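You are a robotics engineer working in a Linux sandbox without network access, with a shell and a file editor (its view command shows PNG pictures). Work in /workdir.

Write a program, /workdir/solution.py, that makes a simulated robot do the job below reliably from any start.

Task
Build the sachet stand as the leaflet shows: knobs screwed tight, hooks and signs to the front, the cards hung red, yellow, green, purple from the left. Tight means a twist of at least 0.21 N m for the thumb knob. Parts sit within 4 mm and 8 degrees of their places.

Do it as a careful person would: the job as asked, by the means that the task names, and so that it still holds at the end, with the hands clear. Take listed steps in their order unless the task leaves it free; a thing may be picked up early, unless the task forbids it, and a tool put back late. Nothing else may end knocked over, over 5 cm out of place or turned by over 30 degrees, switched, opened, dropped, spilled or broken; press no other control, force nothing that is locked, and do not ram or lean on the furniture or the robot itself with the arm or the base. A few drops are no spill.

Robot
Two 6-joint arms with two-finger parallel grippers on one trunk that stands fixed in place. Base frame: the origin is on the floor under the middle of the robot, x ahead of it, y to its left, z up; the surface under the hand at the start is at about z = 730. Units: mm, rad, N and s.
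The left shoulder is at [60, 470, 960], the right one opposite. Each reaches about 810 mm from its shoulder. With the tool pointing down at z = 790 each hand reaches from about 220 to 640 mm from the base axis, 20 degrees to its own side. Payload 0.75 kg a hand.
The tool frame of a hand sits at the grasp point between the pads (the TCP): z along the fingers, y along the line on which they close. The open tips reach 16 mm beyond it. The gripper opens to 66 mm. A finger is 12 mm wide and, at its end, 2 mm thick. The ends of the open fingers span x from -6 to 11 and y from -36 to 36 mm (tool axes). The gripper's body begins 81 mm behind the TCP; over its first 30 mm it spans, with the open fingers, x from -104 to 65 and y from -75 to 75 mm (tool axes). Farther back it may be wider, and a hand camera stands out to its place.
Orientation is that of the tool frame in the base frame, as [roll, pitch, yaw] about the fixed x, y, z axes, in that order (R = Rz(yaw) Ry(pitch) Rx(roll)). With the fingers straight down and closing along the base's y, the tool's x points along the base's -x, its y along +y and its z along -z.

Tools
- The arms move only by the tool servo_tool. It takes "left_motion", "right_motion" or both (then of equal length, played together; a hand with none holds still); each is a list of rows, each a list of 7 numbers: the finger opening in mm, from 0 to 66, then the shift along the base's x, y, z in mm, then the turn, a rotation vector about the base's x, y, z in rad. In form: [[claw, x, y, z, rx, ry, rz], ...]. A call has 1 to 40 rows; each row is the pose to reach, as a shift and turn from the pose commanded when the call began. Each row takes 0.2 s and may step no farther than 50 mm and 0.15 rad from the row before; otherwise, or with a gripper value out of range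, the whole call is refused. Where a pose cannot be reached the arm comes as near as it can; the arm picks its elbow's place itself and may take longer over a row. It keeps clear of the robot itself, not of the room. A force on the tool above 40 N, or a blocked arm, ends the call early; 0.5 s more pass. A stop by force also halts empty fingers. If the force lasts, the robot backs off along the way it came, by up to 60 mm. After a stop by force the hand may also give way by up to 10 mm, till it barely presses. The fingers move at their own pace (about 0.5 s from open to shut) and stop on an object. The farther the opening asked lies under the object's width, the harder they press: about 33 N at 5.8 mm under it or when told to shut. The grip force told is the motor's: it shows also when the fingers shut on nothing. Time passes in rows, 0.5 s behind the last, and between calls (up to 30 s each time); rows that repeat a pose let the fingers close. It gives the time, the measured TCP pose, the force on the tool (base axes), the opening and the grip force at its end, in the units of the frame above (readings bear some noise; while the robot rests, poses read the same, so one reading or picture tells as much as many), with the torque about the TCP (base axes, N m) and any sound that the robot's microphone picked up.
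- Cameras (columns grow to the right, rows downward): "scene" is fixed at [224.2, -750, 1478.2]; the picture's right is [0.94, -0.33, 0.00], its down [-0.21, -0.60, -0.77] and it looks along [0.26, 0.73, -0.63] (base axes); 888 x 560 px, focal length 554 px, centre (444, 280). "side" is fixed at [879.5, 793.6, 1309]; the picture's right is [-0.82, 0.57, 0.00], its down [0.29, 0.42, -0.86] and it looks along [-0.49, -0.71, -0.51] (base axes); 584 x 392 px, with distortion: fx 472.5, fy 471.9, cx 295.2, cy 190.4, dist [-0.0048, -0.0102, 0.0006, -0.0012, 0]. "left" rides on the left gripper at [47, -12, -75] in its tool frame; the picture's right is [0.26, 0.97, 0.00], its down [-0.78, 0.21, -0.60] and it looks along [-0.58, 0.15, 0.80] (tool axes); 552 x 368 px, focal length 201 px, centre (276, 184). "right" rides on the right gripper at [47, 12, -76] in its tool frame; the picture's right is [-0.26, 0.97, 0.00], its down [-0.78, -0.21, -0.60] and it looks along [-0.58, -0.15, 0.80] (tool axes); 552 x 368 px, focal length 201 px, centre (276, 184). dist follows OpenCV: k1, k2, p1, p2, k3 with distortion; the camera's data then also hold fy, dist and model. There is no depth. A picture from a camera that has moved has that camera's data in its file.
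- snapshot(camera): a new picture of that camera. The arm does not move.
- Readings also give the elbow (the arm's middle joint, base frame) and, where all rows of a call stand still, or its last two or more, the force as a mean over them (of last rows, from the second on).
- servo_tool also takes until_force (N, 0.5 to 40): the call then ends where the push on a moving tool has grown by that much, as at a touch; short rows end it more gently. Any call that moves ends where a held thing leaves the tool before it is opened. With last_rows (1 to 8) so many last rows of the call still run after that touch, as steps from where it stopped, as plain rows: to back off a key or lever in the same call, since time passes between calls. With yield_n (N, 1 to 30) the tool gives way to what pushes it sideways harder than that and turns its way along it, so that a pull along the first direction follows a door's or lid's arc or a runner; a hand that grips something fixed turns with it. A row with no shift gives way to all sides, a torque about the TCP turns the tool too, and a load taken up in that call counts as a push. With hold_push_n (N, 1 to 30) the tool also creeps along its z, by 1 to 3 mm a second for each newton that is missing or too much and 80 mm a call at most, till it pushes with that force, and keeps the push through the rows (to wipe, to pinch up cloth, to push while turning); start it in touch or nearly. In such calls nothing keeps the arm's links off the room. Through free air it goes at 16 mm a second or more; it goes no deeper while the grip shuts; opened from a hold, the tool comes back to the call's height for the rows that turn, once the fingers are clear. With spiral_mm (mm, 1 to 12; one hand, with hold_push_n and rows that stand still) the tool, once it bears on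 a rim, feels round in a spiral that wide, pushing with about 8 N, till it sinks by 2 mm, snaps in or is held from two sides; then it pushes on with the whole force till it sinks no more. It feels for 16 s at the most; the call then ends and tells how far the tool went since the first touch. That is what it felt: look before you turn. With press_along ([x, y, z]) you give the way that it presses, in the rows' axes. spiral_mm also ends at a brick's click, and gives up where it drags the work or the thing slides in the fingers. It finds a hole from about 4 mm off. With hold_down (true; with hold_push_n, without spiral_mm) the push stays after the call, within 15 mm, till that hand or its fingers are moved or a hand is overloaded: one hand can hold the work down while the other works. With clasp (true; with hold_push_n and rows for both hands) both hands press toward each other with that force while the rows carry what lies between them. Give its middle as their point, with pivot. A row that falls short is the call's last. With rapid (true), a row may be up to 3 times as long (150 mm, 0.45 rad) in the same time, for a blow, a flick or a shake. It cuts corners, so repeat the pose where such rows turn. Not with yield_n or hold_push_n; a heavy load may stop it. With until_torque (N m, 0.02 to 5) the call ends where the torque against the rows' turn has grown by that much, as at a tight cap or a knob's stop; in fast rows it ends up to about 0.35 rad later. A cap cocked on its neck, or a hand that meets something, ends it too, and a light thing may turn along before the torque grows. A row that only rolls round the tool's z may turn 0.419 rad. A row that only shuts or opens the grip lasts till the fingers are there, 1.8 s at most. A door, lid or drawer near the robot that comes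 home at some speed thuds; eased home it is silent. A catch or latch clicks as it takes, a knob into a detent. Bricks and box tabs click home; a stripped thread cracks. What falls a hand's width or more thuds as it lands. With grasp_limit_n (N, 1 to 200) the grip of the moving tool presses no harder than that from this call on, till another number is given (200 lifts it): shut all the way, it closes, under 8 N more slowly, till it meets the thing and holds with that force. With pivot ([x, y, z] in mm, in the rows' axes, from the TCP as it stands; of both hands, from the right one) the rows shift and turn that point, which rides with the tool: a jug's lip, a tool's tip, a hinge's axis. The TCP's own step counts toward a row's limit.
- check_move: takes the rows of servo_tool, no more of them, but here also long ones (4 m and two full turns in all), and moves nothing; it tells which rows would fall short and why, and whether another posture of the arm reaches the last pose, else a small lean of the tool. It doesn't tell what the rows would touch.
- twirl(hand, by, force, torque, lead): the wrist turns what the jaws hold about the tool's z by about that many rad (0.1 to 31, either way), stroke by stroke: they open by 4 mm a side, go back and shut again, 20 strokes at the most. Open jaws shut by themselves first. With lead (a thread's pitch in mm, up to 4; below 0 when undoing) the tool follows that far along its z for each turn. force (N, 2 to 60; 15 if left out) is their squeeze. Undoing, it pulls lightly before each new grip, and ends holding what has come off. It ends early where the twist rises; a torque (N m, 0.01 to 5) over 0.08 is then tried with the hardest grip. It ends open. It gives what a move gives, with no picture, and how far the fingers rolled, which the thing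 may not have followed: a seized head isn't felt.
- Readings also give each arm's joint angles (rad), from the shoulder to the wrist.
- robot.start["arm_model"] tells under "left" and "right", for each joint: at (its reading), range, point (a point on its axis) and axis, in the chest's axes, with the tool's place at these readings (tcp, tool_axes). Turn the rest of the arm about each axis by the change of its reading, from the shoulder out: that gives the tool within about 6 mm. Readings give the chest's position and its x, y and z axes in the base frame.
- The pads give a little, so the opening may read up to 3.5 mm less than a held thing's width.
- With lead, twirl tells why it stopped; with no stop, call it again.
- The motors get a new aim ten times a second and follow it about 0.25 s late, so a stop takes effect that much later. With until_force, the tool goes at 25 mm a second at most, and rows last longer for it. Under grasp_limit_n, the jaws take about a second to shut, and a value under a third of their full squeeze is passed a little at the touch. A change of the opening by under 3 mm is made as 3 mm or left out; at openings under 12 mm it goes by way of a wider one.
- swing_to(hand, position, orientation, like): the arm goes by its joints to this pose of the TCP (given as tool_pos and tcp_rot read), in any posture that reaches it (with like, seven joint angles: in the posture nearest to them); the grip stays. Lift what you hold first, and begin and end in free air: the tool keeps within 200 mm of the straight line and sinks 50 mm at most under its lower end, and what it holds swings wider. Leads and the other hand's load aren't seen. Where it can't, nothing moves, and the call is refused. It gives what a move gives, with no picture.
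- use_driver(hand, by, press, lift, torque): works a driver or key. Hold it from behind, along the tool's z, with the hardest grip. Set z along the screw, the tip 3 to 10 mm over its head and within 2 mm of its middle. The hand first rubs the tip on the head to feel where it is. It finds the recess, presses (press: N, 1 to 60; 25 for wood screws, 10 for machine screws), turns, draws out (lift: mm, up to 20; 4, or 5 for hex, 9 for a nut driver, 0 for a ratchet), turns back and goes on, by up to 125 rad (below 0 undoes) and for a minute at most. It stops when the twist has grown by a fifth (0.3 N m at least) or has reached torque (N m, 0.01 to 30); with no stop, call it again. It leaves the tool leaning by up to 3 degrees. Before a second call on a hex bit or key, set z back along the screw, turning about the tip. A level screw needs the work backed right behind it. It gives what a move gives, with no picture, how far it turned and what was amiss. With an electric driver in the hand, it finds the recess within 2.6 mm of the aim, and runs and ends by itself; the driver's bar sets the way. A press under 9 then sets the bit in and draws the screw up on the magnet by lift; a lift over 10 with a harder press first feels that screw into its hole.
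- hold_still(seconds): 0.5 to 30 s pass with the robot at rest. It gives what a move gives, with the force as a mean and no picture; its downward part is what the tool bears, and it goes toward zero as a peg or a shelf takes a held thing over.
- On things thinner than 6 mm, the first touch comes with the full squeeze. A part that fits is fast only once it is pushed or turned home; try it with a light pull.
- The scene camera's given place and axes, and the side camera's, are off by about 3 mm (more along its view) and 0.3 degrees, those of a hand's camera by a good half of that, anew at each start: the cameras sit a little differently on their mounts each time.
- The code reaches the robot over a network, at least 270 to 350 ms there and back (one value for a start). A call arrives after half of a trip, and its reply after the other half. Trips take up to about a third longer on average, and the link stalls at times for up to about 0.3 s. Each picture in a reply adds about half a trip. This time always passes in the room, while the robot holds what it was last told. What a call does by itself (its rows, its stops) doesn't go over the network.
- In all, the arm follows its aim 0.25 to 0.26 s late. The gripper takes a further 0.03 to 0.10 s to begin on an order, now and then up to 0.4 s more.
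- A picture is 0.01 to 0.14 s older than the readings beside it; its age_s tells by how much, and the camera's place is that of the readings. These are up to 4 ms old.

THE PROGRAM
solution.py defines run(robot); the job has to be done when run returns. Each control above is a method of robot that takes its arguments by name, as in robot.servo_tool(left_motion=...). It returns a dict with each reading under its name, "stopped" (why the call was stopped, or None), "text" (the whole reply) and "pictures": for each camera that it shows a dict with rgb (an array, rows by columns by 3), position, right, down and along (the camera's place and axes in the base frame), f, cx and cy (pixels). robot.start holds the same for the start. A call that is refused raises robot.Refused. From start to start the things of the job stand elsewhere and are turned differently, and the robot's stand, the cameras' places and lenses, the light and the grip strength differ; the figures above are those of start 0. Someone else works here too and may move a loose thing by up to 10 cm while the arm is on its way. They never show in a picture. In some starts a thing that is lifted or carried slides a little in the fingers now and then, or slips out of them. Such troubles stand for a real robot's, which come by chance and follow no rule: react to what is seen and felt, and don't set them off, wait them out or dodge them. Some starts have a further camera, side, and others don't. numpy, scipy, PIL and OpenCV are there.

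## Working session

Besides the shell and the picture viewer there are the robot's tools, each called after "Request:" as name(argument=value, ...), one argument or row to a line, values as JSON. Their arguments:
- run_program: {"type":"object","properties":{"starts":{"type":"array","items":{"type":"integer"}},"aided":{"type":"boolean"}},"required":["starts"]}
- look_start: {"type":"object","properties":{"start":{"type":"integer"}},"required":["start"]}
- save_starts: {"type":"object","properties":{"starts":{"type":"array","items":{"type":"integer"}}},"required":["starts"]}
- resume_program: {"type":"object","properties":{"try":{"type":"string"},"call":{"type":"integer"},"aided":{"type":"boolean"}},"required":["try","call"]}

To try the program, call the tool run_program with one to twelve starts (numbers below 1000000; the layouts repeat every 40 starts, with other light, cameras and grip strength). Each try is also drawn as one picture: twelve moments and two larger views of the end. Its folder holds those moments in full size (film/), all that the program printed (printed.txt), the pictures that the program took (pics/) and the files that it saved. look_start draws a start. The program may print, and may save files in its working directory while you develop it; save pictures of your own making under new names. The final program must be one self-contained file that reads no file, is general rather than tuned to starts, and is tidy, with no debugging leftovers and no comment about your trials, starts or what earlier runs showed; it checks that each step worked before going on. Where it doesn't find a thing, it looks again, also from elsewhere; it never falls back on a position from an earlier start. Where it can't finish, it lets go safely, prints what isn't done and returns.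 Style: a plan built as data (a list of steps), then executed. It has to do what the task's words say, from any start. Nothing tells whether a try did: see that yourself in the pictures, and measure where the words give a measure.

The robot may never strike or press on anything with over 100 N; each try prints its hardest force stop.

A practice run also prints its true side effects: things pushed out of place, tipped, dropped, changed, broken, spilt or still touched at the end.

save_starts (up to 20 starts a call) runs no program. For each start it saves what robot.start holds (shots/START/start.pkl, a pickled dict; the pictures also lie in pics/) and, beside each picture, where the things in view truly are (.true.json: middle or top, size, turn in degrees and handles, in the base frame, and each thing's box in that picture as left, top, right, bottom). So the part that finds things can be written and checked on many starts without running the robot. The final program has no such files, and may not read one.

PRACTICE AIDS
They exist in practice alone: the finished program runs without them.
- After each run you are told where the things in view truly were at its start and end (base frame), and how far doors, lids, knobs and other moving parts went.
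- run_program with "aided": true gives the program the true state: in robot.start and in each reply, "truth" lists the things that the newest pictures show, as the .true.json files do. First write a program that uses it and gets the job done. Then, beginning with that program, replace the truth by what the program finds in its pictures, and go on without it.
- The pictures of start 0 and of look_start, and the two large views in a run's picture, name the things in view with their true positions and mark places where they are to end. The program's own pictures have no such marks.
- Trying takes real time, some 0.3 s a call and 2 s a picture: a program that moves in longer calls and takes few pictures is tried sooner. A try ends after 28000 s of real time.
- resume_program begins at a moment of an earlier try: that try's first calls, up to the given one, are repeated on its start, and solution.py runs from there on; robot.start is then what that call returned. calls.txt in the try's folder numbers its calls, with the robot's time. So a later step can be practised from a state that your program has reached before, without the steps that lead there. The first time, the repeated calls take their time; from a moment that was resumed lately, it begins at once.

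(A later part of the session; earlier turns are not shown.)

```bash
cd /workdir; cat src/h_cell.py src/g_arm.py src/d_parts.py
```

```text
# ---------------------------------------------------------------- moving and looking

class Trouble(Exception):
    """A step did not go as it should."""


class NoWay(Trouble):
    """An arm cannot get somewhere."""


class Lost(Trouble):
    """A thing is not where it was taken to be."""

    def __init__(self, name, how="is not where it was"):
        super().__init__(f"the {name} {how}")
        self.name = name


def tolerance(across, along, tilt, spin=None, axis=Z):
    """A matrix that scales a misfit to one: mm across and along an axis, degrees away from it and about it."""
    lengthwise = np.outer(unit(axis), unit(axis))
    crosswise, out = np.eye(3) - lengthwise, np.zeros((6, 6))
    out[:3, :3] = crosswise / across + lengthwise / along
    out[3:, 3:] = crosswise / rad(tilt) + lengthwise / rad(tilt if spin is None else spin)
    return out


def between(A, B, share, point=(0, 0, 0)):
    """A pose on the way from A to B, along which a point that rides with them goes straight."""
    R = turn(share * difference(A, B)[1]) @ A[:3, :3]
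    return pose((1 - share) * apply(A, point) + share * apply(B, point) - R @ np.asarray(point, float), R)


class Cell:
    """The robot, and the estimate of it and of the things around it."""

    def __init__(self, robot):
        self.robot, self.estimate = robot, Estimate()
        self.arms = {hand: Arm(hand, self.estimate, robot.start) for hand in HANDS}
        self.grey, self.fixed, self.views, self.unsurveyed = {}, np.zeros((0, 5, 3)), [], set(TRAYS)
        self.random = np.random.default_rng(1)
        for camera, data in robot.start["pictures"].items():
            self.grey[camera] = grey_level(data["rgb"])
            if camera in HANDS:
                self.calibrate(self.arms[camera], data)
            else:
                self.estimate.put(camera, None, camera_pose(data), spread(2.5, 0.25, 4.5))

    def calibrate(self, arm, data):
        """Finds where a hand's camera sits from the outline of that hand's fingers."""
        self.estimate.put(arm.hand, arm.tool, inv(arm.command) @ camera_pose(data), spread(1.6, 0.2, 2.3))
        self.estimate.put("fingers", arm.tool, np.eye(4), spread(0.15, 0.05), fingers_shape(arm.gap))
        fit = self.estimate.fit(Picture(arm.hand, data, self.grey[arm.hand]), ["fingers"])
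        if fit.share > 0.6:
            self.estimate.accept(fit)
        self.estimate.frames["fingers"].shape = None

    def pose(self, name):
        return self.estimate.pose(name)

    def things(self):
        return [name for name, frame in self.estimate.frames.items() if frame.shape and frame.shown]

    # ------------------------------------------------------------ commands

    def call(self, control, **arguments):
        reply = getattr(self.robot, control)(**arguments)
        for arm in self.arms.values():
            arm.read(reply)
        for hand, arm in self.arms.items():
            if arm.held and arm.opening == 0 and arm.gap < 0.4 * arm.grasp:
                self.lose_step(hand)
                raise Lost(self.release(hand, None), "slipped out of the fingers")
        return reply

    def release(self, hand, parent):
        arm = self.arms[hand]
        name, arm.held = arm.held, None
        self.estimate.attach(name, parent)
        return name

    def send(self, hand, commands, **options):
        """Plays joint commands, one a row; steps that are too long for a row are divided. Tells why it stopped early."""
        arm, poses = self.arms[hand], []
        for q in commands:
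            last, T = poses[-1] if poses else arm.command, forward(hand, q)
            shift, swing = difference(last, T)
            count = int(max(norm(shift) / 48, norm(swing) / 0.145)) + 1
            poses += [between(last, T, (i + 1) / count) for i in range(count)]
        for first in range(0, len(poses), 40):
            part = poses[first:first + 40]
            rows = [[float(v) for v in np.r_[(arm.opening, *difference(arm.command, T))]] for T in part]
            reply = self.call("servo_tool", **{hand + "_motion": rows}, **options)
            arm.command = part[-1]
            if reply["stopped"]:
                self.lose_step(hand)
                return reply["stopped"]
        return None

    def lose_step(self, hand):
        """After a call that moved the command by itself, takes it to lie where the arm rests."""
        arm = self.arms[hand]
        arm.doubt_sag(1.0)
        arm.command, arm.in_step = forward(hand, arm.q), False

    def regain_step(self, hand):
        """Sets the command anew as a whole pose, the one that holds the arm where it is."""
        arm = self.arms[hand]
        sag = arm.lead(arm.q) - arm.friction[:, 0]
        T = forward(hand, arm.q + sag)
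        try:
            self.call("swing_to", hand=hand, position=T[:3, 3].tolist(), like=np.insert(arm.q, 2, 0).tolist(),
                      orientation=Rotation.from_matrix(T[:3, :3]).as_euler("xyz").tolist())
        except self.robot.Refused:
            return
        arm.command, arm.in_step = T, True
        arm.doubt_sag(0)

    def follow(self, hand, path):
        """Moves the readings along a path through free air, then eases the command so that the joints do not creep."""
        arm = self.arms[hand]
        before, (commands, way) = arm.q, arm.commands(path)
        stopped = self.send(hand, [*commands, commands[-1], commands[-1], path[-1] + arm.lead(path[-1])])
        if stopped:
            raise Trouble(f"the {hand} arm was stopped: {stopped}")
        arm.learn(before, commands[-1], way)

    def urge(self, hand, path, extra=0.0):
        """Follows a path as far as what the tool touches allows; the extra is added to the commands and stays."""
        commands = list(np.array(self.arms[hand].commands(path)[0]) + extra)
        return self.send(hand, commands + commands[-1:])

    def rest(self, hand, rows=1, **options):
        """Commands the arm to where it is, so that it presses on nothing; the fingers go to their opening."""
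        arm = self.arms[hand]
        return self.send(hand, [arm.q + arm.lead(arm.q)] * rows, **options)

    def fingers(self, hand, opening, **options):
        arm = self.arms[hand]
        arm.opening = opening
        self.call("servo_tool", **{hand + "_motion": [[float(opening), 0, 0, 0, 0, 0, 0]] * 2}, **options)
        return arm.gap

    def roll(self, hand, angle, **options):
        """Turns the tool about its own axis by the wrist's last joint alone."""
        arm = self.arms[hand]
        count = int(abs(angle) / (0.4 if arm.in_step else 0.14)) + 1
        rows = [[float(v) for v in np.r_[arm.opening, 0, 0, 0, angle * (i + 1) / count * arm.command[:3, 2]]] for i in range(count)]
        reply = self.call("servo_tool", **{hand + "_motion": (rows + rows[-1:])[:40]}, **options)
        arm.command = arm.command @ pose(R=Rz(angle * min(40 / count, 1)))
        if reply["stopped"]:
            self.lose_step(hand)

    def line(self, hand, T, pace=12.0, point=(0, 0, 0)):
        """Readings along the straight way to a true pose, pace mm apart."""
        arm = self.arms[hand]
        now = arm.true_pose()
        count = int(max(norm(apply(T, point) - apply(now, point)) / pace, norm(difference(now, T)[1]) / (0.006 * pace))) + 1
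        path = [arm.solve(between(now, T, (i + 1) / count, point)) for i in range(count)]
        if min(map(joint_room, path)) < -0.02 or np.abs(np.diff([arm.q, *path], axis=0)).max() > 0.6:
            raise NoWay(f"the {hand} arm cannot go straight there")
        return path

    def slide(self, hand, T, pace=12.0, point=(0, 0, 0)):
        self.follow(hand, self.line(hand, T, pace, point))

    def settle(self, hand, T, within, point=(0, 0, 0), tries=5):
        """Nudges the tool toward a close pose until its misfit is within the tolerance; gives the misfit that is left."""
        arm = self.arms[hand]
        for attempt in range(tries + 1):
            q, misfit = arm.fewest_joints(T, point, within)
            if misfit < 1 or attempt == tries or np.array_equal(q, arm.q):
                return misfit
            count = int(np.abs(q - arm.q).max() / rad(2.5)) + 1
            self.follow(hand, np.linspace(arm.q, q, count + 1)[1:])

    # ------------------------------------------------------------ keeping clear

    def obstacles(self, hand, ignore=()):
        other = self.arms[OTHER[hand]]
        skip = {*ignore, self.arms[hand].held, other.held}
        parts = [placed(self.pose(n), SHAPES[n].boxes) for n in self.things() if n not in skip]
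        parts += [placed(self.pose(n), FULL_RACKS[n]) for n in self.things() if n in self.unsurveyed]
        return np.concatenate([TRUNK, self.fixed, *parts, *([] if other.hand in skip else [other.boxes(other.q, other.gap)])])

    def clearance(self, hand, path, obstacles, gap=None):
        """The least distance from the obstacles at each point of a path."""
        arm = self.arms[hand]
        boxes = np.concatenate([arm.boxes(q, arm.gap if gap is None else gap) for q in path])
        return separation(boxes, obstacles).reshape(len(path), -1).min(1)

    def route(self, hand, goal):
        """Corners of a short way in joint space that keeps its distance, less so near ends that lie closer than that."""
        arm, obstacles, nodes, verdicts = self.arms[hand], self.obstacles(hand), [self.arms[hand].q, goal], {}
        tips, room = np.array([forward(hand, q)[:3, 3] for q in nodes]), self.clearance(hand, nodes, obstacles)

        def clear(path):
            away = norm(np.array([forward(hand, q)[:3, 3] for q in path])[:, None] - tips, axis=2)
            needed = np.minimum((np.minimum(room - 2, 15) + 0.12 * np.maximum(away - 15, 0)).min(1), margin)
            return bool(np.all(self.clearance(hand, path, obstacles) >= needed))

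        def passable(i, j):
            if (i, j) not in verdicts:
                path = np.linspace(nodes[i], nodes[j], int(lengths[i, j] / 25) + 2)
                verdicts[i, j] = verdicts[j, i] = all(clear(path[k::4]) for k in (2, 0, 1, 3))
                lengths[i, j] = lengths[j, i] = lengths[i, j] * verdicts[i, j]
            return verdicts[i, j]

        def detour():
            q = nodes[0] + np.clip(self.random.uniform(-1, 2), 0, 1) * (goal - nodes[0])
            T = arm.pose_at(self.random.choice(nodes) if self.random.random() < 0.3 else q)
            ways = [Z, -T[:3, 2], *(self.random.normal(size=(2, 3)) * 0.7 + Z + unit((shoulder(hand) - T[:3, 3]) * [1, 1, 0]) / 2)]
            return arm.solve(shifted(T, 320 / 12 ** self.random.random() * unit(self.random.choice(ways))))

        for margin in (22, 22, 22, 16, 12):
            verdicts = {leg: verdict for leg, verdict in verdicts.items() if verdict or margin == 22}
            lengths = np.abs(np.array(nodes)[:, None] - nodes) @ [600, 600, 450, 200, 200, 120] + 80
            for leg in verdicts:
                lengths[leg] *= verdicts[leg]
            while (toward := dijkstra(lengths, indices=1, return_predecessors=True)[1])[0] >= 0:
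                way = [0]
                while way[-1] != 1:
                    way.append(toward[way[-1]])
                if all(passable(*leg) for leg in sorted(zip(way, way[1:]), key=min)):
                    return [nodes[i] for i in way[1:]]
            nodes += [q for q in (detour() for _ in range(70)) if joint_room(q) > 0.02 and clear([q])]
        raise NoWay(f"no clear way for the {hand} arm")

    def travel(self, hand, T, pace=40.0):
        """Takes the tool to a true pose by a clear way."""
        arm = self.arms[hand]
        goal = arm.solve(T)
        if joint_room(goal) < 0:
            raise NoWay(f"the {hand} arm does not reach there")
        if not arm.in_step and self.clearance(hand, [arm.q], self.obstacles(hand))[0] > 20:
            self.regain_step(hand)
        path = [arm.q]
        for corner in self.route(hand, goal):
            a, b = path[-1], corner
            if np.abs(b - a).max() > 1e-6:
                dense = np.array([forward(hand, q) for q in np.linspace(a, b, 9)])
                steps = np.array([list(map(norm, difference(A, B))) for A, B in zip(dense, dense[1:])]).sum(0)
                count = int(1.25 * max(steps[0] / pace, steps[1] / (0.0033 * pace))) + 1
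                share = np.linspace(0, 1, count + 1)[1:]
                path += list(a + np.outer(share - 0.12 * np.sin(2 * np.pi * share), b - a))
        self.follow(hand, path[1:] or [goal])

    # ------------------------------------------------------------ pictures

    def snap(self, camera):
        return self.picture(camera, self.robot.snapshot(camera=camera)["pictures"][camera])

    def picture(self, camera, data):
        return self.masked(Picture(camera, data, self.grey[camera]))

    def masked(self, picture):
        """The picture with the arms blocked out."""
        camera, eye, picture.blocked = picture.name, inv(self.pose(picture.name)), 0 * picture.blocked
        for hand, arm in self.arms.items():
            if hand == camera:
                hulls = [apply(arm.true_pose(), (np.array(h) + [0, arm.gap / 2, 0]) * [1, s, 1]) for h in FINGER_OUTLINES for s in (-1, 1)]
            else:
                boxes = arm.boxes(arm.q, arm.gap)[:len(gripper_boxes(0)) + 3]
                boxes[:, 4] += 2
                hulls = corners(boxes)
            for hull in hulls:
                points = apply(eye, hull)
                if hand == camera or points[:, 2].min() > 10:
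                    pixels = np.clip(picture.project(points), -9e3, 9e3).astype(np.int32)
                    cv2.fillConvexPoly(picture.blocked, cv2.convexHull(pixels), 1)
        picture.blocked = cv2.dilate(picture.blocked, np.ones((7, 7), np.uint8))
        return picture

    def look(self, camera, names, picture=None, least=0.45):
        """Fits the named things to a picture; those that it bears out correct the estimate. Gives the fit."""
        picture = picture or self.snap(camera)
        first = self.estimate.fit(picture, names)
        if first.merit < 0.6:
            first = max(first, self.estimate.fit(picture, names, 4), key=lambda fit: fit.merit)
        fit = first
        for _ in range(2):
            good = [n for n in fit.counts if fit.counts[n] >= 5 and fit.support[n] >= least]
            if len(good) == sum(count >= 5 for count in fit.counts.values()) or not good:
                break
            fit = self.estimate.fit(picture, good)
        if good and fit.merit > 0.51:
            self.estimate.accept(fit)
        return Fit(fit.step, fit.shrink, fit.surprise, {**first.support, **fit.support}, {**first.counts, **fit.counts})


# ---------------------------------------------------------------- one arm: its errors and its friction

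OFFSET_DOUBT = rad([1.3, 1.3, 1.6, 3, 3, 3])
FLEX_DOUBT = rad([0, 1.0, 1.0, 0.8, 0.8, 0])
WANDER = rad([0.22, 0.22, 0.28, 0.5, 0.5, 0.5])
USUAL_FRICTION = rad([[0, 0, 0.15, 0], [0, 0, 0.3, 0.8], [0, 0, 0.2, 0.2], [0, 0, 0.15, 0], [0, 0, 0.17, 0], [0, 0, 0.1, 0]])
FRICTION_DOUBT = rad([[.04, 0, .07, 0], [.15, .8, .15, .5], [.12, .5, .1, .15], [.06, .25, .07, 0], [.08, .25, .07, 0], [.05, 0, .05, 0]])
SLIP = rad(0.17)
STIFFNESS = 1000.0 * np.array([150, 140, 150, 55, 60, 14])


def read_pose(reading, hand):
    return pose(reading[hand + "_tool_pos"], Rotation.from_euler("xyz", reading[hand + "_tcp_rot"]).as_matrix())


def camera_pose(data):
    return pose(data["position"], Rotation.from_matrix(np.c_[data["right"], data["down"], data["along"]]).as_matrix())


class Arm:
    """The readings q are off from the true joint angles by errors that the pictures bring to light.

    A moving joint comes to rest short of its command by its sag, plus or minus its play. Both have a fixed part and
    one that grows with the load, and all four are learnt.
    """

    def __init__(self, hand, estimate, start):
        self.hand, self.tool, self.estimate = hand, hand + " tool", estimate
        self.columns = estimate.grow(np.r_[OFFSET_DOUBT, FLEX_DOUBT, WANDER, 1.5, 1.5, 1.5])
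        self.errors = np.zeros(21)
        estimate.arms[self.tool] = self
        self.q, self.load = None, None
        self.read(start)
        self.command, self.in_step = read_pose(start, hand), False
        self.opening, self.held, self.grasp = min(self.gap, 66.0), None, 0.0
        self.friction, self.friction_doubt = USUAL_FRICTION.copy(), np.array([np.diag(d ** 2) for d in FRICTION_DOUBT])
        self.doubt_sag(0.6)

    def read(self, reading):
        angles = np.array(reading[self.hand + "_joint angles"])[[0, 1, 3, 4, 5, 6]]
        other = inverse(self.hand, read_pose(reading, self.hand))
        self.note(angles + (other - angles) / 2 * (np.abs(other - angles).max() < 0.01))
        self.gap, self.squeeze = reading[self.hand + "_finger_gap"], reading[self.hand + "_grasp_force"]
        self.force = np.array(reading[self.hand + "_wrist_force"])
        self.twist = -read_pose(reading, self.hand)[:3, 2] @ reading[self.hand + "_torque"]

    def note(self, q):
        """Takes a new reading; the farther the joints went, the less is known of their passing errors."""
        if self.q is not None:
            way = np.abs(q - self.q)
            keep = np.exp(-(way.sum() / 6 + way) / 1.2 - 0.04 * np.minimum(way / rad(0.5), 1) - 0.002)
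            rows, P = slice(self.columns.start + 12, self.columns.start + 18), self.estimate.P
            P[rows] *= keep[:, None]
            P[:, rows] *= keep
            P[rows, rows] += np.diag(WANDER ** 2 * (1 - keep ** 2))
            self.errors[12:18] *= keep
        self.q, self.load = q, gravity_load(self.hand, q)

    def deviation(self, load, errors):
        return errors[:6] + errors[6:12] * load + errors[12:18]

    def true_pose(self, step=None):
        errors = self.errors if step is None else self.errors + step[self.columns]
        return shifted(forward(self.hand, self.q + self.deviation(self.load, errors)), errors[18:])

    def twists(self):
        J = jacobian(self.hand, self.q + self.deviation(self.load, self.errors), -self.errors[18:])
        return np.hstack([J, J * self.load, J, np.eye(6)[:, :3]])

    def solve(self, T):
        """The readings at which the tool truly has this pose."""
        q = inverse(self.hand, shifted(T, -self.errors[18:]))
        return q - self.deviation(gravity_load(self.hand, q), self.errors)

    def pose_at(self, q):
        return shifted(forward(self.hand, q + self.deviation(gravity_load(self.hand, q), self.errors)), self.errors[18:])

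    def boxes(self, q, gap):
        """The room that the arm truly takes at these readings; the gripper's boxes come first."""
        upper, fore, tool = links(self.hand, q + self.deviation(self.load, self.errors))[:3]
        parts = [placed(tool, gripper_boxes(gap)), placed(fore, FOREARM_BOXES), placed(upper, UPPER_ARM_BOXES)]
        if self.held:
            parts.append(placed(tool @ self.estimate.relative(self.held, self.tool), SHAPES[self.held].boxes))
        return placed(pose(self.errors[18:]), np.concatenate(parts))

    def lead(self, q, way=0.0):
        """How far beyond these readings the command must lie for joints that go this way; for no way, to hold still."""
        load = gravity_load(self.hand, q)
        sag, loaded_sag, play, loaded_play = self.friction.T
        return sag + loaded_sag * load + way * np.maximum(play + loaded_play * np.abs(load), rad(0.04))

    def pressing(self, point, force):
        """What to add to the joint commands for a point of the tool to press with this force."""
        return jacobian(self.hand, self.q, apply(forward(self.hand, self.q), point))[:3].T @ force / STIFFNESS

    def doubt_sag(self, degrees):
        """Forgets the fixed part of the sag, which also stands for any error in the command that is on record."""
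        self.friction[:, 0], self.friction_doubt[:, 0], self.friction_doubt[:, :, 0] = 0, 0, 0
        self.friction_doubt[:, 0, 0] = FRICTION_DOUBT[:, 0] ** 2 + rad(degrees) ** 2

    def commands(self, path):
        """Joint commands under which the readings follow a path, and the way each joint was going at its end."""
        commands, way = [], np.zeros(6)
        steps = np.diff(path, axis=0, prepend=[self.q])
        moving = np.abs(steps).sum(0) > 0.6 * SLIP
        for q, step in zip(path, steps):
            way = np.where(moving & (np.abs(step) > 1e-5), np.sign(step), way)
            commands.append(q + self.lead(q, way))
        return commands, way

    def learn(self, before, command, way):
        """Corrects the friction figures by where a free move came to rest."""
        travel = self.q - before
        way = np.where((way == 0) & (np.abs(travel) > 0.4 * SLIP), np.sign(travel), way)
        drift = min(np.abs(travel).sum(), 1) * (1 if self.in_step else 5) + 0.15
        for j in range(6):
            C = self.friction_doubt[j] + np.diag([drift * FRICTION_DOUBT[j, 0], 0, 0.2 * FRICTION_DOUBT[j, 2], 0]) ** 2
            a = np.array([1, self.load[j], way[j], way[j] * abs(self.load[j])])
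            misfit = command[j] - self.q[j] - a @ self.friction[j]
            if way[j] and (abs(travel[j]) > 0.4 * SLIP or misfit * way[j] > 0):
                gain = C @ a / (a @ C @ a + SLIP ** 2)
                self.friction[j] += gain * np.clip(misfit, -rad(2), rad(2))
                C = C - np.outer(gain, a @ C)
            self.friction_doubt[j] = C
        if self.in_step:
            self.friction[:, 0] = np.clip(self.friction[:, 0], -2 * FRICTION_DOUBT[:, 0], 2 * FRICTION_DOUBT[:, 0])

    def fewest_joints(self, T, point, tolerance):
        """Readings that bring the tool near a close pose. Each joint that moves slips a little, so few are moved.

        The tolerance is a matrix that scales the misfit of the point and of the turn to one.
        """
        now = self.true_pose()
        wanted = tolerance @ np.r_[apply(T, point) - apply(now, point), difference(now, T)[1]]
        J = tolerance @ jacobian(self.hand, self.q, apply(forward(self.hand, self.q), point))
        best, least = np.zeros(6), wanted @ wanted
        for code in range(1, 64):
            chosen = np.array([code >> j & 1 for j in range(6)], bool)
            step = np.zeros(6)
            step[chosen] = np.linalg.solve(J[:, chosen].T @ J[:, chosen] + 1e-3 * np.eye(chosen.sum()), J[:, chosen].T @ wanted)
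            cost = np.sum((wanted - J @ step) ** 2) + SLIP ** 2 * np.sum(J[:, chosen] ** 2)
            if cost < least and np.abs(step[chosen]).min() > 0.8 * SLIP:
                best, least = step, cost
        return self.q + best, float(np.sqrt(wanted @ wanted))


# ---------------------------------------------------------------- the things of the job; each one's front faces its own -y

UPRIGHT = pose(R=Rx(np.pi / 2))
SOCKETS = [(-135, 30), (135, 30)]
PLATE_TOP, SOCKET_TOP, HOLDER_TOP, HOLDER_Y = 6.0, 50.0, 18.5, -47.0
POST_LENGTH, STUD_TOP, BAR_THICKNESS = 200.0, 226.0, 14.0
HOOK_HOLES, HOOK_Y, SLOT_Y = (-93, -31, 31, 93), -7.0, 10.0
WIRE = np.array([[0, -7, 10], [0, -54, 10.3], [0, -68.5, 15.5]])
CARD_HOLE = np.array([[-8, 122], [8, 122], [8, 132.3], [0, 140.6], [-8, 132.3]])
COLOURS = ("red", "yellow", "green", "purple")


def lattice(xs, ys, zs):
    return np.array([(x, y, z) for x in xs for y in ys for z in zs], float)


def foot_shape():
    shape = Shape().box((0, 0, PLATE_TOP / 2), (304, 124, PLATE_TOP), "blue")
    shape.paint(lattice((-135, -70, 70, 135), (-45, -5), [PLATE_TOP]), Z, "blue").paint(lattice((-60, 0, 60), [45], [PLATE_TOP]), Z, "blue")
    shape.paint(lattice((-30, 0, 30), [HOLDER_Y], [HOLDER_TOP]), Z, "dark")
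    for x, y in SOCKETS:
        shape.prism(rectangle(x, y, 31, 31), PLATE_TOP, SOCKET_TOP, "blue", skip="b", weight=0.5)
        shape.loop(rectangle(x, y, 21, 21), SOCKET_TOP, "any", inside=False, weight=0.5)
    shape.prism(rectangle(0, HOLDER_Y, 89, 18), PLATE_TOP, HOLDER_TOP, "dark")
    return shape.loop(rectangle(0, HOLDER_Y, 71, 5), HOLDER_TOP, "dark", weight=0.4)


def bar_shape():
    shape = Shape().box((0, 0, BAR_THICKNESS / 2), (298, 34, BAR_THICKNESS), "any")
    shape.paint(lattice((-114, -62, 0, 62, 114), [-5], [BAR_THICKNESS]), Z, "white").paint(lattice((-112, 112), [9], [BAR_THICKNESS]), Z, "white")
    shape.paint(lattice((-90, -30, 30, 90), [-17], [7]), -Y, "red")
    for x, _ in SOCKETS:
        shape.loop(ring(x, 0, 4.6), BAR_THICKNESS, "white", inside=False)
    for x in HOOK_HOLES:
        shape.loop(rectangle(x, HOOK_Y, 8.3, 8.3), BAR_THICKNESS, "white", inside=False)
    shape.loop(rectangle(0, SLOT_Y, 150.8, 4.6), BAR_THICKNESS, "white", inside=False)
    return shape.loop(rectangle(0, 7, 220, 6), 17, "red", UPRIGHT)


def post_shape():
    shape = Shape().box((0, 0, POST_LENGTH / 2), (20, 20, POST_LENGTH), "any")
    for side in (X, Y, -X, -Y):
        shape.paint(lattice([0], [0], (20, 60, 100, 140, 180)) + 10 * side, side, "steel")
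    return shape.rod((0, 0, POST_LENGTH), (0, 0, STUD_TOP), 4).loop(ring(0, 0, 3.8, 10), STUD_TOP, "any")


def hook_shape():
    shape = Shape().box((0, 0, 9), (14, 14, 18), "dark").box((0, 0, -6), (7, 7, 12), "any", weight=0.5)
    shape.rod(WIRE[0], WIRE[1], 2).rod(WIRE[1], WIRE[2], 2).paint(np.linspace((0, -16, 10), WIRE[1], 5), 0 * Z, "steel")
    shape.paint(lattice((-3, 3), (-3, 3), [18]), Z, "dark")
    for side in (X, Y, -X):
        shape.paint(lattice([0], [0], (5, 13)) + 7 * side, side, "dark")
    return shape.edge(WIRE[2] - 1.5 * X, WIRE[2] + 1.5 * X, 9 * Y, 9 * Y, "any")


def knob_shape():
    shape = Shape().prism(ring(0, 0, 15, 8, np.pi / 8), 4.5, 16, "dark").prism(ring(0, 0, 8, 8), 0, 4.5, None)
    shape.paint(np.c_[ring(0, 0, 3, 4), [16] * 4], Z, "red").paint(np.c_[ring(0, 0, 11, 6), [16] * 6], Z, "dark")
    return shape.loop(ring(0, 0, 7), 16, "red")


def card_shape(colour):
    shape = Shape().box((0, 0, 75), (42, 1.5, 150), colour)
    for side in (Y, -Y):
        shape.paint(lattice((-14, 14), [0], (45, 75, 105, 120, 140)) + 0.75 * side, side, colour)
    return shape.loop(CARD_HOLE, 0, colour, UPRIGHT, inside=False)


def sign_shape(width, height):
    return Shape().box((0, 0, height / 2), (width, 4, height), "any")


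def tray_shape(middle, racks):
    shape = Shape().box((*middle, 4), (260, 300, 8), "wood")
    shape.paint(lattice((-115, -40, 40, 115), (-135, -60, 60, 135), [8]) + (*middle, 0), Z, "wood")
    for x, y, width, depth, top in racks:
        shape.prism(rectangle(x, y, width, depth), 8, top, "wood", skip="b", weight=0.35)
    return shape


TRAYS = ("left tray", "right tray")
FULL_RACKS = {"left tray": boxes_from([((-50, 50), (-15, 15), (0, 236))]), "right tray": boxes_from([((-120, 120), (120, 130), (0, 160))])}
SHAPES = {
    "edge": Shape().edge(-450 * Y, 450 * Y, 50 * X, 50 * X, "any"),
    "foot": foot_shape(), "bar": bar_shape(), "plate": sign_shape(70, 52), "header": sign_shape(150, 62),
    "left tray": tray_shape((15, -110), [(0, 0, 108.5, 38, 43), (44, -155, 174, 26, 22)]),
    "right tray": tray_shape((0, 20), [(0, 125, 253, 27, 38), (0, 0, 169, 22, 22), (0, -90, 88.5, 22, 22)]),
    **{f"post {i}": post_shape() for i in (1, 2)}, **{f"knob {i}": knob_shape() for i in (1, 2)},
    **{f"hook {i}": hook_shape() for i in (1, 2, 3, 4)}, **{f"{c} card": card_shape(c) for c in COLOURS}}


# ---------------------------------------------------------------- the room that an arm takes

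FINGER = [((-3, 9), (0, 3), (2, 16)), ((-9, 12), (0, 8), (-16, 2)), ((-16, 17), (1, 15), (-36, -16)),
          ((-23, 31), (3, 24), (-62, -36)), ((-22, 22), (3, 25), (-80, -62))]
FINGER_OUTLINES = [
    [(-3, 0, 16), (10, 0, 16), (-3, 3, 16), (10, 3, 16), (-24, 4, -56), (-24, 22, -56), (19, 4, -40), (20, 20, -40),
     (21, 24, -62), (21, 4, -62)],
    [(x, y, z) for x, z in [(18, -40), (27, -46), (31, -52), (31.5, -57), (28, -61), (20, -62)] for y in (4, 23)],
    [(x, y, z) for x in (-22, 21.5) for y in (4, 25) for z in (-58, -78)]]
FINGER_EDGES = [((9.7, 2.2, 12.8), (17.7, 16.6, -24.9), (-8, -2, -2)), ((8, -0.4, 15), (-1, -0.6, 14.4), (0, 2, -10)),
                ((-2, -0.1, 9.4), (-18.9, 4.3, -39.6), (8, 3, 0))]
GRIPPER_BODY = boxes_from([((-22, 22), (-75, 75), (-102, -80)), ((20, 66), (-25, 25), (-102, -73)),
                           ((-105, -20), (-24, 24), (-138, -98)), ((-45, 38), (-32, 32), (-225, -102))])
UPPER_ARM_BOXES = boxes_from([((-30, 30), (-40, 40), (0, 300)), ((-30, 90), (-40, 40), (270, 335))])
FOREARM_BOXES = boxes_from([((-30, 30), (-35, 35), (0, 300))])
TRUNK_FRONT = 178.0
BEAM = Shape().prism(rectangle(TRUNK_FRONT - 219, 0, 438, 1220), 780, 834, None)
TRUNK = np.concatenate([BEAM.boxes, boxes_from([((-240, -170), (-35, 35), (834, 1700))])])


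def gripper_boxes(gap):
    fingers = [(x, [s * (gap / 2 + v) for v in y], z) for s in (-1, 1) for x, y, z in FINGER]
    return np.concatenate([boxes_from(fingers), GRIPPER_BODY])


def fingers_shape(gap):
    shape = Shape()
    for mirror in ([1, -1, 1], [1, 1, 1]):
        for a, b, face in np.array(FINGER_EDGES):
            shape.edge((a + gap / 2 * Y) * mirror, (b + gap / 2 * Y) * mirror, face * mirror, face * mirror, "dark")
    return shape
```

```bash
cd /workdir; grep -a "== 4" runs/042_start*/log.txt; head -5 runs/042_start36/calls.txt; wc -l runs/042_start36/calls.txt; for s in 7 6 2; do echo START $s; grep -a "!!\|SHIFTED\|<\|==\|pulled\|foot (" runs/042_start$s/log.txt | cut -c1-220 | head -70; done
```

```text
runs/042_start10/log.txt:[67 180] == 4 put the price plate into its holder
runs/042_start13/log.txt:[182 452] == 4 put the price plate into its holder
runs/042_start2/log.txt:[280 614] == 4 put the price plate into its holder
runs/042_start22/log.txt:[201 484] == 4 put the price plate into its holder
runs/042_start32/log.txt:[126 334] == 4 put the price plate into its holder
runs/042_start35/log.txt:[313 734] == 4 put the price plate into its holder
runs/042_start36/log.txt:[60 148] == 4 put the price plate into its holder
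runs/042_start6/log.txt:[457 1237] == 4 put the price plate into its holder
runs/042_start7/log.txt:[265 616] == 4 put the price plate into its holder
runs/042_start9/log.txt:[130 309] == 4 put the price plate into its holder
1 0.3 s snapshot
2 0.8 s snapshot
3 1.3 s snapshot
4 5.9 s servo_tool
5 7.7 s servo_tool
88 runs/042_start36/calls.txt
START 7
[0 0] == 0 find the trays and the foot
[15 40] == 1 find the parts on the right tray
[19 51] == 2 find the parts on the left tray
[25 65] == 3 bring the foot within reach
[26 65] foot (513.8 -16.1 730.2 | -0.0 0.0 -15.4) [(0, 7), (6, 2), (0, 3), (18, 9)]
[34 92]   <servo_tool> row 9 (left hand): the held thing left the tool
[34 92] !! bring the foot within reach: the foot slipped out of the fingers
[43 111] foot (488.9 13.6 730.1 | -0.0 -0.0 -21.6) [(0, 4), (6, 2), (0, 4), (18, 9)]
[51 135]   <servo_tool> row 11 (left hand): the held thing left the tool
[51 135] !! bring the foot within reach: the foot slipped out of the fingers
[60 154] foot (467.3 56.6 730.1 | -0.0 -0.0 -31.6) [(0, 3), (6, 2), (0, 3), (18, 9)]
[72 182] pulled 40 (348.5 188.3 765.6 | -179.5 0.6 146.2) gap 31.1 sq 27 F [ 16. -19. -10.]
[84 208]   <servo_tool> row 3 (left hand): the force on the tool passed its limit at 40 N (the readings are from after the stop)
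[86 208] pulled 3 (576.2 27.4 763.9 | 179.5 30.1 143.5) gap 31.1 sq 28 F [-27.  24.   2.]
[86 208] foot (450.0 82.3 730.0 | 0.0 -0.0 -35.9) [(0, 2), (6, 2), (0, 3), (18, 9)]
[87 214]   <servo_tool> row 1 (left hand): the force on the tool passed its limit at 40 N (the readings are from after the stop)
[101 241] pulled 14 (353.8 194.8 763.2 | -179.7 0.3 143.6) gap 31.1 sq 28 F [ 12. -20.  -7.]
[115 271]   <servo_tool> row 6 (left hand): the force on the tool passed its limit at 40 N (the readings are from after the stop)
[117 271] pulled 17 (562.2 20.8 759.5 | 179.7 29.4 139.2) gap 31.1 sq 28 F [ 28. -26.   1.]
[117 271] foot (438.1 87.4 730.0 | 0.0 -0.0 -40.3) [(3, 25), (18, 9)]
[132 307]   <servo_tool> row 4 (left hand): the force on the tool passed its limit at 40 N (the readings are from after the stop)
[134 307] pulled 14 (365.9 192.6 758.4 | 177.2 30.1 -131.2) gap 31.4 sq 28 F [ 1. -3.  5.]
[134 307] foot (445.6 81.0 730.0 | 0.0 0.0 -41.3) [(3, 1), (6, 1), (18, 12)]
[137 313] pulled 38 (331.2 208.4 767.3 | -178.3 29.0 -128.3) gap 31.1 sq 28 F [ 14. -18. -20.]
[137 313] foot (417.0 99.2 730.0 | 0.0 0.0 -38.0) [(6, 2), (0, 2), (18, 8)]
[151 346]   <servo_tool> row 5 (left hand): the force on the tool passed its limit at 40 N (the readings are from after the stop)
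[153 346] pulled 20 (550.0 23.7 757.2 | 180.0 28.9 138.7) gap 31.1 sq 28 F [ 28. -26.  -6.]
[153 346] foot (420.1 95.3 730.0 | -0.0 -0.0 -40.4) [(6, 1), (0, 3), (18, 8)]
[154 350]   <servo_tool> row 3 (left hand): the force on the tool passed its limit at 40 N (the readings are from after the stop)
[156 350] pulled 8 (543.2 21.2 758.5 | -179.8 28.3 137.9) gap 31.1 sq 28 F [ 7. -7. -1.]
[156 350] foot (415.3 95.1 730.0 | 0.0 -0.0 -41.6) [(0, 3), (18, 10)]
[168 378]   <servo_tool> row 7 (left hand): the held thing left the tool
[168 378] !! bring the foot within reach: the foot slipped out of the fingers
[177 398] foot (422.8 93.2 730.1 | -0.0 -0.0 -43.5) [(0, 3), (18, 9)]
[187 427]   <servo_tool> row 8 (left hand): the held thing left the tool
[187 427] !! bring the foot within reach: the foot slipped out of the fingers
[196 446] foot (433.1 84.1 730.0 | -0.0 -0.0 -44.9) [(0, 3), (18, 9)]
[204 470]   <servo_tool> row 8 (left hand): the held thing left the tool
[204 470] !! bring the foot within reach: the foot slipped out of the fingers
[213 492] foot (451.1 81.6 730.0 | -0.0 -0.0 -49.7) [(0, 1), (18, 9)]
[223 515] pulled 22 (406.2 189.8 757.9 | -179.5 -2.6 128.1) gap 31.1 sq 28 F [-23.  15.   3.]
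[237 552]   <servo_tool> row 12 (right hand): the held thing left the tool
[237 552] !! bring the foot within reach: the foot slipped out of the fingers
[247 574] foot (430.8 52.9 730.0 | -0.0 0.0 -66.9) [(18, 5)]
[258 602] pulled 130 (386.9 -102.7 757.0 | -179.8 29.3 -179.1) gap 31.1 sq 28 F [13. 16. -7.]
[258 602] foot (375.5 31.9 730.0 | -0.0 0.0 -90.0) [(18, 1)]
[261 608] pulled 22 (380.4 -125.0 757.4 | -179.9 29.0 178.4) gap 31.1 sq 28 F [ 6. 20. -8.]
[261 608] foot (372.8 9.8 730.0 | 0.0 0.0 -91.3) [(18, 0)]
[265 616] == 4 put the price plate into its holder
[307 703] SHIFTED plate
START 6
[0 0] == 0 find the trays and the foot
[15 37] == 1 find the parts on the right tray
[19 48] == 2 find the parts on the left tray
[50 180] !! find the parts on the left tray: the knob 1 is not to be seen
[85 322] !! find the parts on the left tray: the knob 2 is not to be seen
[108 401] !! find the parts on the left tray: the knob 1 is not to be seen
[131 479] !! find the parts on the left tray: the knob 1 is not to be seen
[158 601] !! find the parts on the left tray: the hook 3 is not to be seen
[171 634] == 3 bring the foot within reach
[172 634] foot (485.1 -26.4 730.4 | -0.1 -0.0 10.3) [(13, 69), (18, 1), (0, 4), (18, 10)]
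[182 675]   <servo_tool> row 9 (right hand): the force on the tool passed its limit at 40 N (the readings are from after the stop)
[184 675] pulled 60 (331.0 37.2 757.8 | 180.0 29.3 -94.4) gap 31.3 sq 25 F [ 8. 15.  0.]
[184 675] foot (467.4 -4.4 730.0 | -0.0 0.0 1.2) [(13, 6), (6, 2), (0, 26), (18, 11)]
[187 681] !! bring the foot within reach: the foot has been moved
[197 706] foot (457.3 43.5 730.3 | -0.1 -0.0 -15.0) [(0, 50), (18, 2), (0, 4), (18, 8)]
[208 737]   <servo_tool> row 10 (left hand): the force on the tool passed its limit at 40 N (the readings are from after the stop)
[210 737] pulled 58 (392.5 126.0 753.4 | 179.9 -2.4 155.4) gap 30.9 sq 24 F [ 23. -21.  -1.]
[210 737] foot (480.2 52.8 730.0 | -0.0 -0.0 -24.6) [(0, 56), (18, 2), (0, 3), (18, 8)]
[213 744] pulled 86 (378.9 44.0 756.3 | 178.5 -1.8 168.4) gap 31.3 sq 24 F [-21.  30.   1.]
[213 744] foot (485.1 -4.4 730.0 | -0.0 -0.0 -9.8) [(0, 5), (6, 1), (0, 28), (18, 9)]
[216 751] pulled 120 (326.7 149.2 771.2 | 179.8 0.8 156.0) gap 30.9 sq 24 F [ 16. -20. -18.]
[216 751] foot (429.4 70.3 730.0 | -0.0 0.0 -24.3) [(6, 1), (4, 18), (18, 1), (0, 5), (18, 9)]
[220 760] foot (428.3 69.8 730.0 | -0.0 0.0 -23.3) [(0, 45), (18, 2), (0, 5), (18, 8), (0, 1)]
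[228 777]   <servo_tool> row 5 (left hand): the force on the tool passed its limit at 40 N (the readings are from after the stop)
[230 777] pulled 22 (337.7 139.6 756.8 | 179.3 -2.1 156.3) gap 30.9 sq 24 F [ 17. -19.  -1.]
[230 777] foot (432.6 65.4 730.0 | -0.0 0.0 -23.7) [(4, 40), (18, 1), (0, 4), (18, 9)]
[245 812]   <servo_tool> row 3 (left hand): the force on the tool passed its limit at 40 N (the readings are from after the stop)
[247 812] pulled 6 (324.3 144.1 761.1 | -178.1 30.1 66.4) gap 30.9 sq 24 F [ 15. -14.  -3.]
[247 812] foot (435.0 63.5 730.0 | -0.0 0.0 -23.5) [(4, 55), (18, 9), (0, 1)]
[248 817]   <servo_tool> row 11 (left hand): the force on the tool passed its limit at 40 N (the readings are from after the stop)
[250 817] pulled 61 (382.7 131.1 758.8 | -177.9 30.2 60.9) gap 31.3 sq 24 F [ 21. -13.   0.]
[250 817] foot (485.7 41.7 730.0 | 0.0 0.0 -29.2) [(4, 48), (18, 9)]
[251 822]   <servo_tool> row 5 (left hand): the force on the tool passed its limit at 40 N (the readings are from after the stop)
[253 822] pulled 21 (396.0 116.4 757.8 | -177.4 29.4 60.5) gap 31.3 sq 24 F [ 20. -19.   1.]
[253 822] foot (500.4 29.2 730.0 | -0.0 0.0 -29.2) [(4, 41), (18, 2), (0, 2), (18, 7)]
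[256 828] !! bring the foot within reach: the foot has been moved
[267 853] foot (475.7 -18.1 730.1 | 0.0 -0.0 -8.7) [(4, 44), (18, 1), (0, 4), (18, 8)]
[267 853] foot (475.7 -18.1 730.1 | 0.0 -0.0 -8.7) [(4, 32), (18, 1), (0, 7), (18, 9)]
[271 868] SHIFTED foot
[279 885]   <servo_tool> row 10 (left hand): the force on the tool passed its limit at 46 N (the readings are from after the stop)
[281 885] pulled 52 (375.7 81.9 764.4 | 178.0 -31.4 -113.8) gap 32.6 sq 24 F [ 15. -10.  -1.]
[281 885] foot (482.9 -0.0 730.0 | 0.0 -0.0 -18.4) [(4, 37), (18, 1), (0, 7), (18, 9)]
[282 890]   <servo_tool> row 7 (left hand): the force on the tool passed its limit at 40 N (the readings are from after the stop)
[284 890] pulled 30 (396.7 103.8 764.5 | 177.9 -30.6 -116.8) gap 32.0 sq 24 F [ 15. -11.  -1.]
[284 890] foot (494.5 7.1 730.0 | -0.0 0.0 -25.3) [(4, 29), (18, 1), (0, 7), (18, 9), (0, 2)]
[285 895]   <servo_tool> row 7 (left hand): the force on the tool passed its limit at 44 N (the readings are from after the stop)
[287 895] pulled 26 (421.7 107.9 764.7 | 178.0 -30.6 -123.8) gap 32.3 sq 24 F [ 6. -2.  7.]
[287 895] foot (509.9 4.7 730.0 | 0.0 0.0 -29.5) [(4, 26), (18, 1), (0, 6), (18, 9)]
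[288 900]   <servo_tool> row 7 (left hand): the force on the tool passed its limit at 40 N (the readings are from after the stop)
[290 900] pulled 44 (387.4 79.3 765.0 | -179.2 -28.3 -112.2) gap 30.9 sq 24 F [-4.  2. -1.]
[290 900] foot (493.7 -3.9 730.0 | -0.0 -0.0 -21.5) [(4, 23), (18, 2), (0, 7), (18, 8), (0, 4)]
[293 906] pulled 98 (458.8 148.5 764.1 | -179.5 -30.4 -133.2) gap 31.3 sq 24 F [-27.   9.   5.]
[293 906] foot (520.1 26.5 730.0 | -0.0 -0.0 -41.0) [(4, 15), (18, 1), (0, 6), (18, 9)]
[294 910]   <servo_tool> row 4 (left hand): the force on the tool passed its limit at 42 N (the readings are from after the stop)
[296 910] pulled 17 (455.5 132.4 762.1 | 178.5 -29.5 -130.3) gap 31.3 sq 24 F [-7. 11.  7.]
[296 910] foot (526.2 13.4 730.0 | -0.0 -0.0 -39.4) [(4, 32), (18, 9)]
[299 916] pulled 110 (382.6 49.6 766.8 | -178.7 -29.4 -109.8) gap 30.9 sq 24 F [ 24. -15. -16.]
[299 916] foot (494.1 -25.0 730.0 | -0.0 -0.0 -18.6) [(4, 37), (18, 10)]
[302 922] pulled 116 (376.5 164.1 767.7 | -179.9 -30.0 -124.0) gap 30.9 sq 24 F [  2.  -7. -14.]
[303 926]   <servo_tool> row 4 (left hand): the force on the tool passed its limit at 40 N (the readings are from after the stop)
[305 926] pulled 16 (390.7 159.4 764.2 | 177.6 -30.7 -126.1) gap 31.3 sq 24 F [ 21. -12.  -6.]
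[305 926] foot (471.1 49.3 730.0 | -0.0 -0.0 -36.0) [(4, 33), (18, 9)]
[306 931]   <servo_tool> row 4 (left hand): the force on the tool passed its limit at 47 N (the readings are from after the stop)
[308 931] pulled 19 (391.0 140.8 764.6 | 179.0 -29.2 -124.5) gap 31.3 sq 24 F [-11.  10.   5.]
[308 931] foot (477.2 36.6 730.0 | -0.0 0.0 -34.5) [(4, 24), (18, 1), (0, 4), (18, 8)]
[309 935]   <servo_tool> row 4 (left hand): the force on the tool passed its limit at 46 N (the readings are from after the stop)
[311 935] pulled 9 (398.4 133.1 764.9 | 178.1 -29.4 -124.8) gap 31.3 sq 24 F [ 3.  2. 10.]
[311 935] foot (483.3 29.6 730.0 | -0.0 0.0 -34.8) [(4, 25), (18, 9)]
[312 939]   <servo_tool> row 4 (left hand): the force on the tool passed its limit at 40 N (the readings are from after the stop)
[314 939] pulled 8 (406.3 134.3 765.2 | 178.8 -30.0 -126.8) gap 31.3 sq 24 F [16. -6.  1.]
START 2
[0 0] == 0 find the trays and the foot
[15 30] == 1 find the parts on the right tray
[38 111] !! find the parts on the right tray: the green card is not to be seen
[49 135] == 2 find the parts on the left tray
[59 164] == 3 bring the foot within reach
[60 164] foot (448.8 -39.2 730.1 | -0.0 -0.0 -160.3) [(15, 4), (12, 13)]
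[73 204] pulled 102 (371.7 -207.5 759.5 | -179.9 -0.6 -140.7) gap 30.9 sq 31 F [ 13.  18. -15.]
[85 232]   <servo_tool> row 3 (right hand): the force on the tool passed its limit at 40 N (the readings are from after the stop)
[87 232] pulled 4 (575.8 -34.9 766.1 | -179.5 30.1 -139.4) gap 30.9 sq 31 F [-27. -21.   2.]
[87 232] foot (453.1 -99.4 730.0 | -0.0 0.0 -140.0) [(15, 1), (12, 13), (15, 1)]
[102 260] pulled 29 (339.3 -207.8 766.1 | 179.9 0.7 -145.2) gap 30.9 sq 31 F [ 18.  13. -12.]
[108 274] !! bring the foot within reach: the foot has been moved
[115 290] foot (483.2 -83.5 729.9 | -0.1 -0.0 -145.0) [(15, 1), (12, 13)]
[124 312] pulled 26 (377.7 -207.6 766.8 | 180.0 1.0 -143.5) gap 30.9 sq 31 F [ 16.  17. -10.]
[136 338]   <servo_tool> row 3 (right hand): the force on the tool passed its limit at 40 N (the readings are from after the stop)
[138 338] pulled 3 (592.8 -48.4 766.2 | -179.7 30.0 -142.9) gap 30.9 sq 31 F [-27. -22.   1.]
[138 338] foot (467.6 -104.1 730.0 | -0.0 0.0 -143.6) [(12, 14)]
[139 342]   <servo_tool> row 3 (right hand): the force on the tool passed its limit at 40 N (the readings are from after the stop)
[141 342] pulled 7 (587.9 -54.1 767.0 | -179.8 30.0 -143.4) gap 30.9 sq 30 F [-12.  -9.   5.]
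[141 342] foot (463.7 -107.4 730.0 | -0.0 0.0 -144.2) [(15, 1), (12, 13), (15, 1)]
[155 368] pulled 27 (348.9 -194.8 764.2 | -180.0 0.5 -150.0) gap 30.9 sq 32 F [19. 11. -8.]
[169 399]   <servo_tool> row 8 (right hand): the force on the tool passed its limit at 40 N (the readings are from after the stop)
[171 399] pulled 57 (545.6 -16.4 759.4 | -179.4 29.5 -137.1) gap 30.9 sq 31 F [-22. -18.   0.]
[171 399] foot (427.9 -83.6 730.0 | -0.0 0.0 -137.7) [(12, 6), (0, 6)]
[172 403]   <servo_tool> row 3 (right hand): the force on the tool passed its limit at 40 N (the readings are from after the stop)
[174 403] pulled 2 (543.2 -16.4 759.6 | -179.7 29.6 -136.7) gap 30.9 sq 31 F [-20. -19.  -0.]
[174 403] foot (426.1 -84.2 730.0 | -0.0 0.0 -137.4) [(12, 12), (15, 1)]
[175 407]   <servo_tool> row 3 (right hand): the force on the tool passed its limit at 40 N (the readings are from after the stop)
[177 407] pulled 8 (537.5 -23.1 760.5 | -179.5 29.4 -137.3) gap 30.9 sq 31 F [-27. -27.   7.]
[177 407] foot (421.5 -88.0 730.0 | -0.0 0.0 -138.0) [(12, 11), (15, 1)]
[178 412]   <servo_tool> row 3 (right hand): the force on the tool passed its limit at 40 N (the readings are from after the stop)
[180 412] pulled 5 (533.2 -24.7 760.7 | -179.6 29.4 -137.0) gap 30.9 sq 31 F [-20. -20.   2.]
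[180 412] foot (417.9 -89.8 730.0 | -0.0 0.0 -137.7) [(12, 12), (15, 1)]
[181 416]   <servo_tool> row 3 (right hand): the force on the tool passed its limit at 40 N (the readings are from after the stop)
[183 416] pulled 10 (532.1 -34.4 761.1 | -179.6 29.7 -138.8) gap 30.9 sq 31 F [-24. -26.   5.]
[183 416] foot (415.8 -95.3 730.0 | -0.0 0.0 -139.3) [(12, 12)]
[184 420]   <servo_tool> row 3 (right hand): the force on the tool passed its limit at 40 N (the readings are from after the stop)
[186 420] pulled 13 (539.7 -24.2 758.6 | -179.6 30.0 -137.9) gap 30.9 sq 31 F [28. 26. -0.]
[186 420] foot (419.8 -91.2 730.0 | -0.0 0.0 -138.4) [(15, 1), (12, 9)]
[200 446] pulled 28 (360.6 -219.6 759.7 | 179.5 -1.4 -132.5) gap 30.9 sq 31 F [-16.  -6.  -0.]
[212 472]   <servo_tool> row 3 (right hand): the force on the tool passed its limit at 40 N (the readings are from after the stop)
[214 472] pulled 4 (542.0 -20.5 764.2 | 180.0 29.6 -131.6) gap 30.9 sq 31 F [20. 20. -1.]
[214 472] foot (428.8 -101.4 730.0 | -0.0 0.0 -132.2) [(12, 9)]
[215 475]   <servo_tool> row 3 (right hand): the force on the tool passed its limit at 40 N (the readings are from after the stop)
[217 475] pulled 11 (532.2 -25.5 765.3 | -179.8 29.5 -131.1) gap 30.9 sq 31 F [-27. -24.   6.]
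[217 475] foot (421.2 -105.4 730.0 | -0.0 0.0 -131.8) [(12, 9)]
[218 479]   <servo_tool> row 3 (right hand): the force on the tool passed its limit at 40 N (the readings are from after the stop)
[220 479] pulled 8 (524.4 -25.8 766.1 | -179.6 31.1 -130.3) gap 30.9 sq 31 F [-20. -17.   1.]
[220 479] foot (415.5 -106.3 730.0 | -0.0 0.0 -131.0) [(3, 11)]
[237 518] pulled 118 (433.5 47.5 756.1 | 179.8 29.5 160.1) gap 30.8 sq 31 F [ 16. -15.  -5.]
[237 518] foot (378.3 -75.6 730.0 | 0.0 0.0 -110.2) [(3, 5)]
[238 523]   <servo_tool> row 5 (left hand): the held thing left the tool
[238 523] !! bring the foot within reach: the foot slipped out of the fingers
[248 543] foot (377.4 -66.4 730.0 | -0.0 0.0 -109.1) [(0, 5)]
[259 571] pulled 115 (341.6 68.0 753.4 | 180.0 -0.1 179.8) gap 30.9 sq 31 F [ 14. -23.  -8.]
[259 571] foot (324.1 -66.6 730.0 | 0.0 0.0 -89.1) [(15, 1)]
[276 606] pulled 20 (345.5 -185.7 760.6 | -178.5 -0.7 178.6) gap 31.4 sq 31 F [ -5. -20.   5.]
[276 606] foot (317.9 -51.0 730.0 | -0.0 -0.0 -90.9) [(15, 0)]
[280 614] == 4 put the price plate into its holder
```

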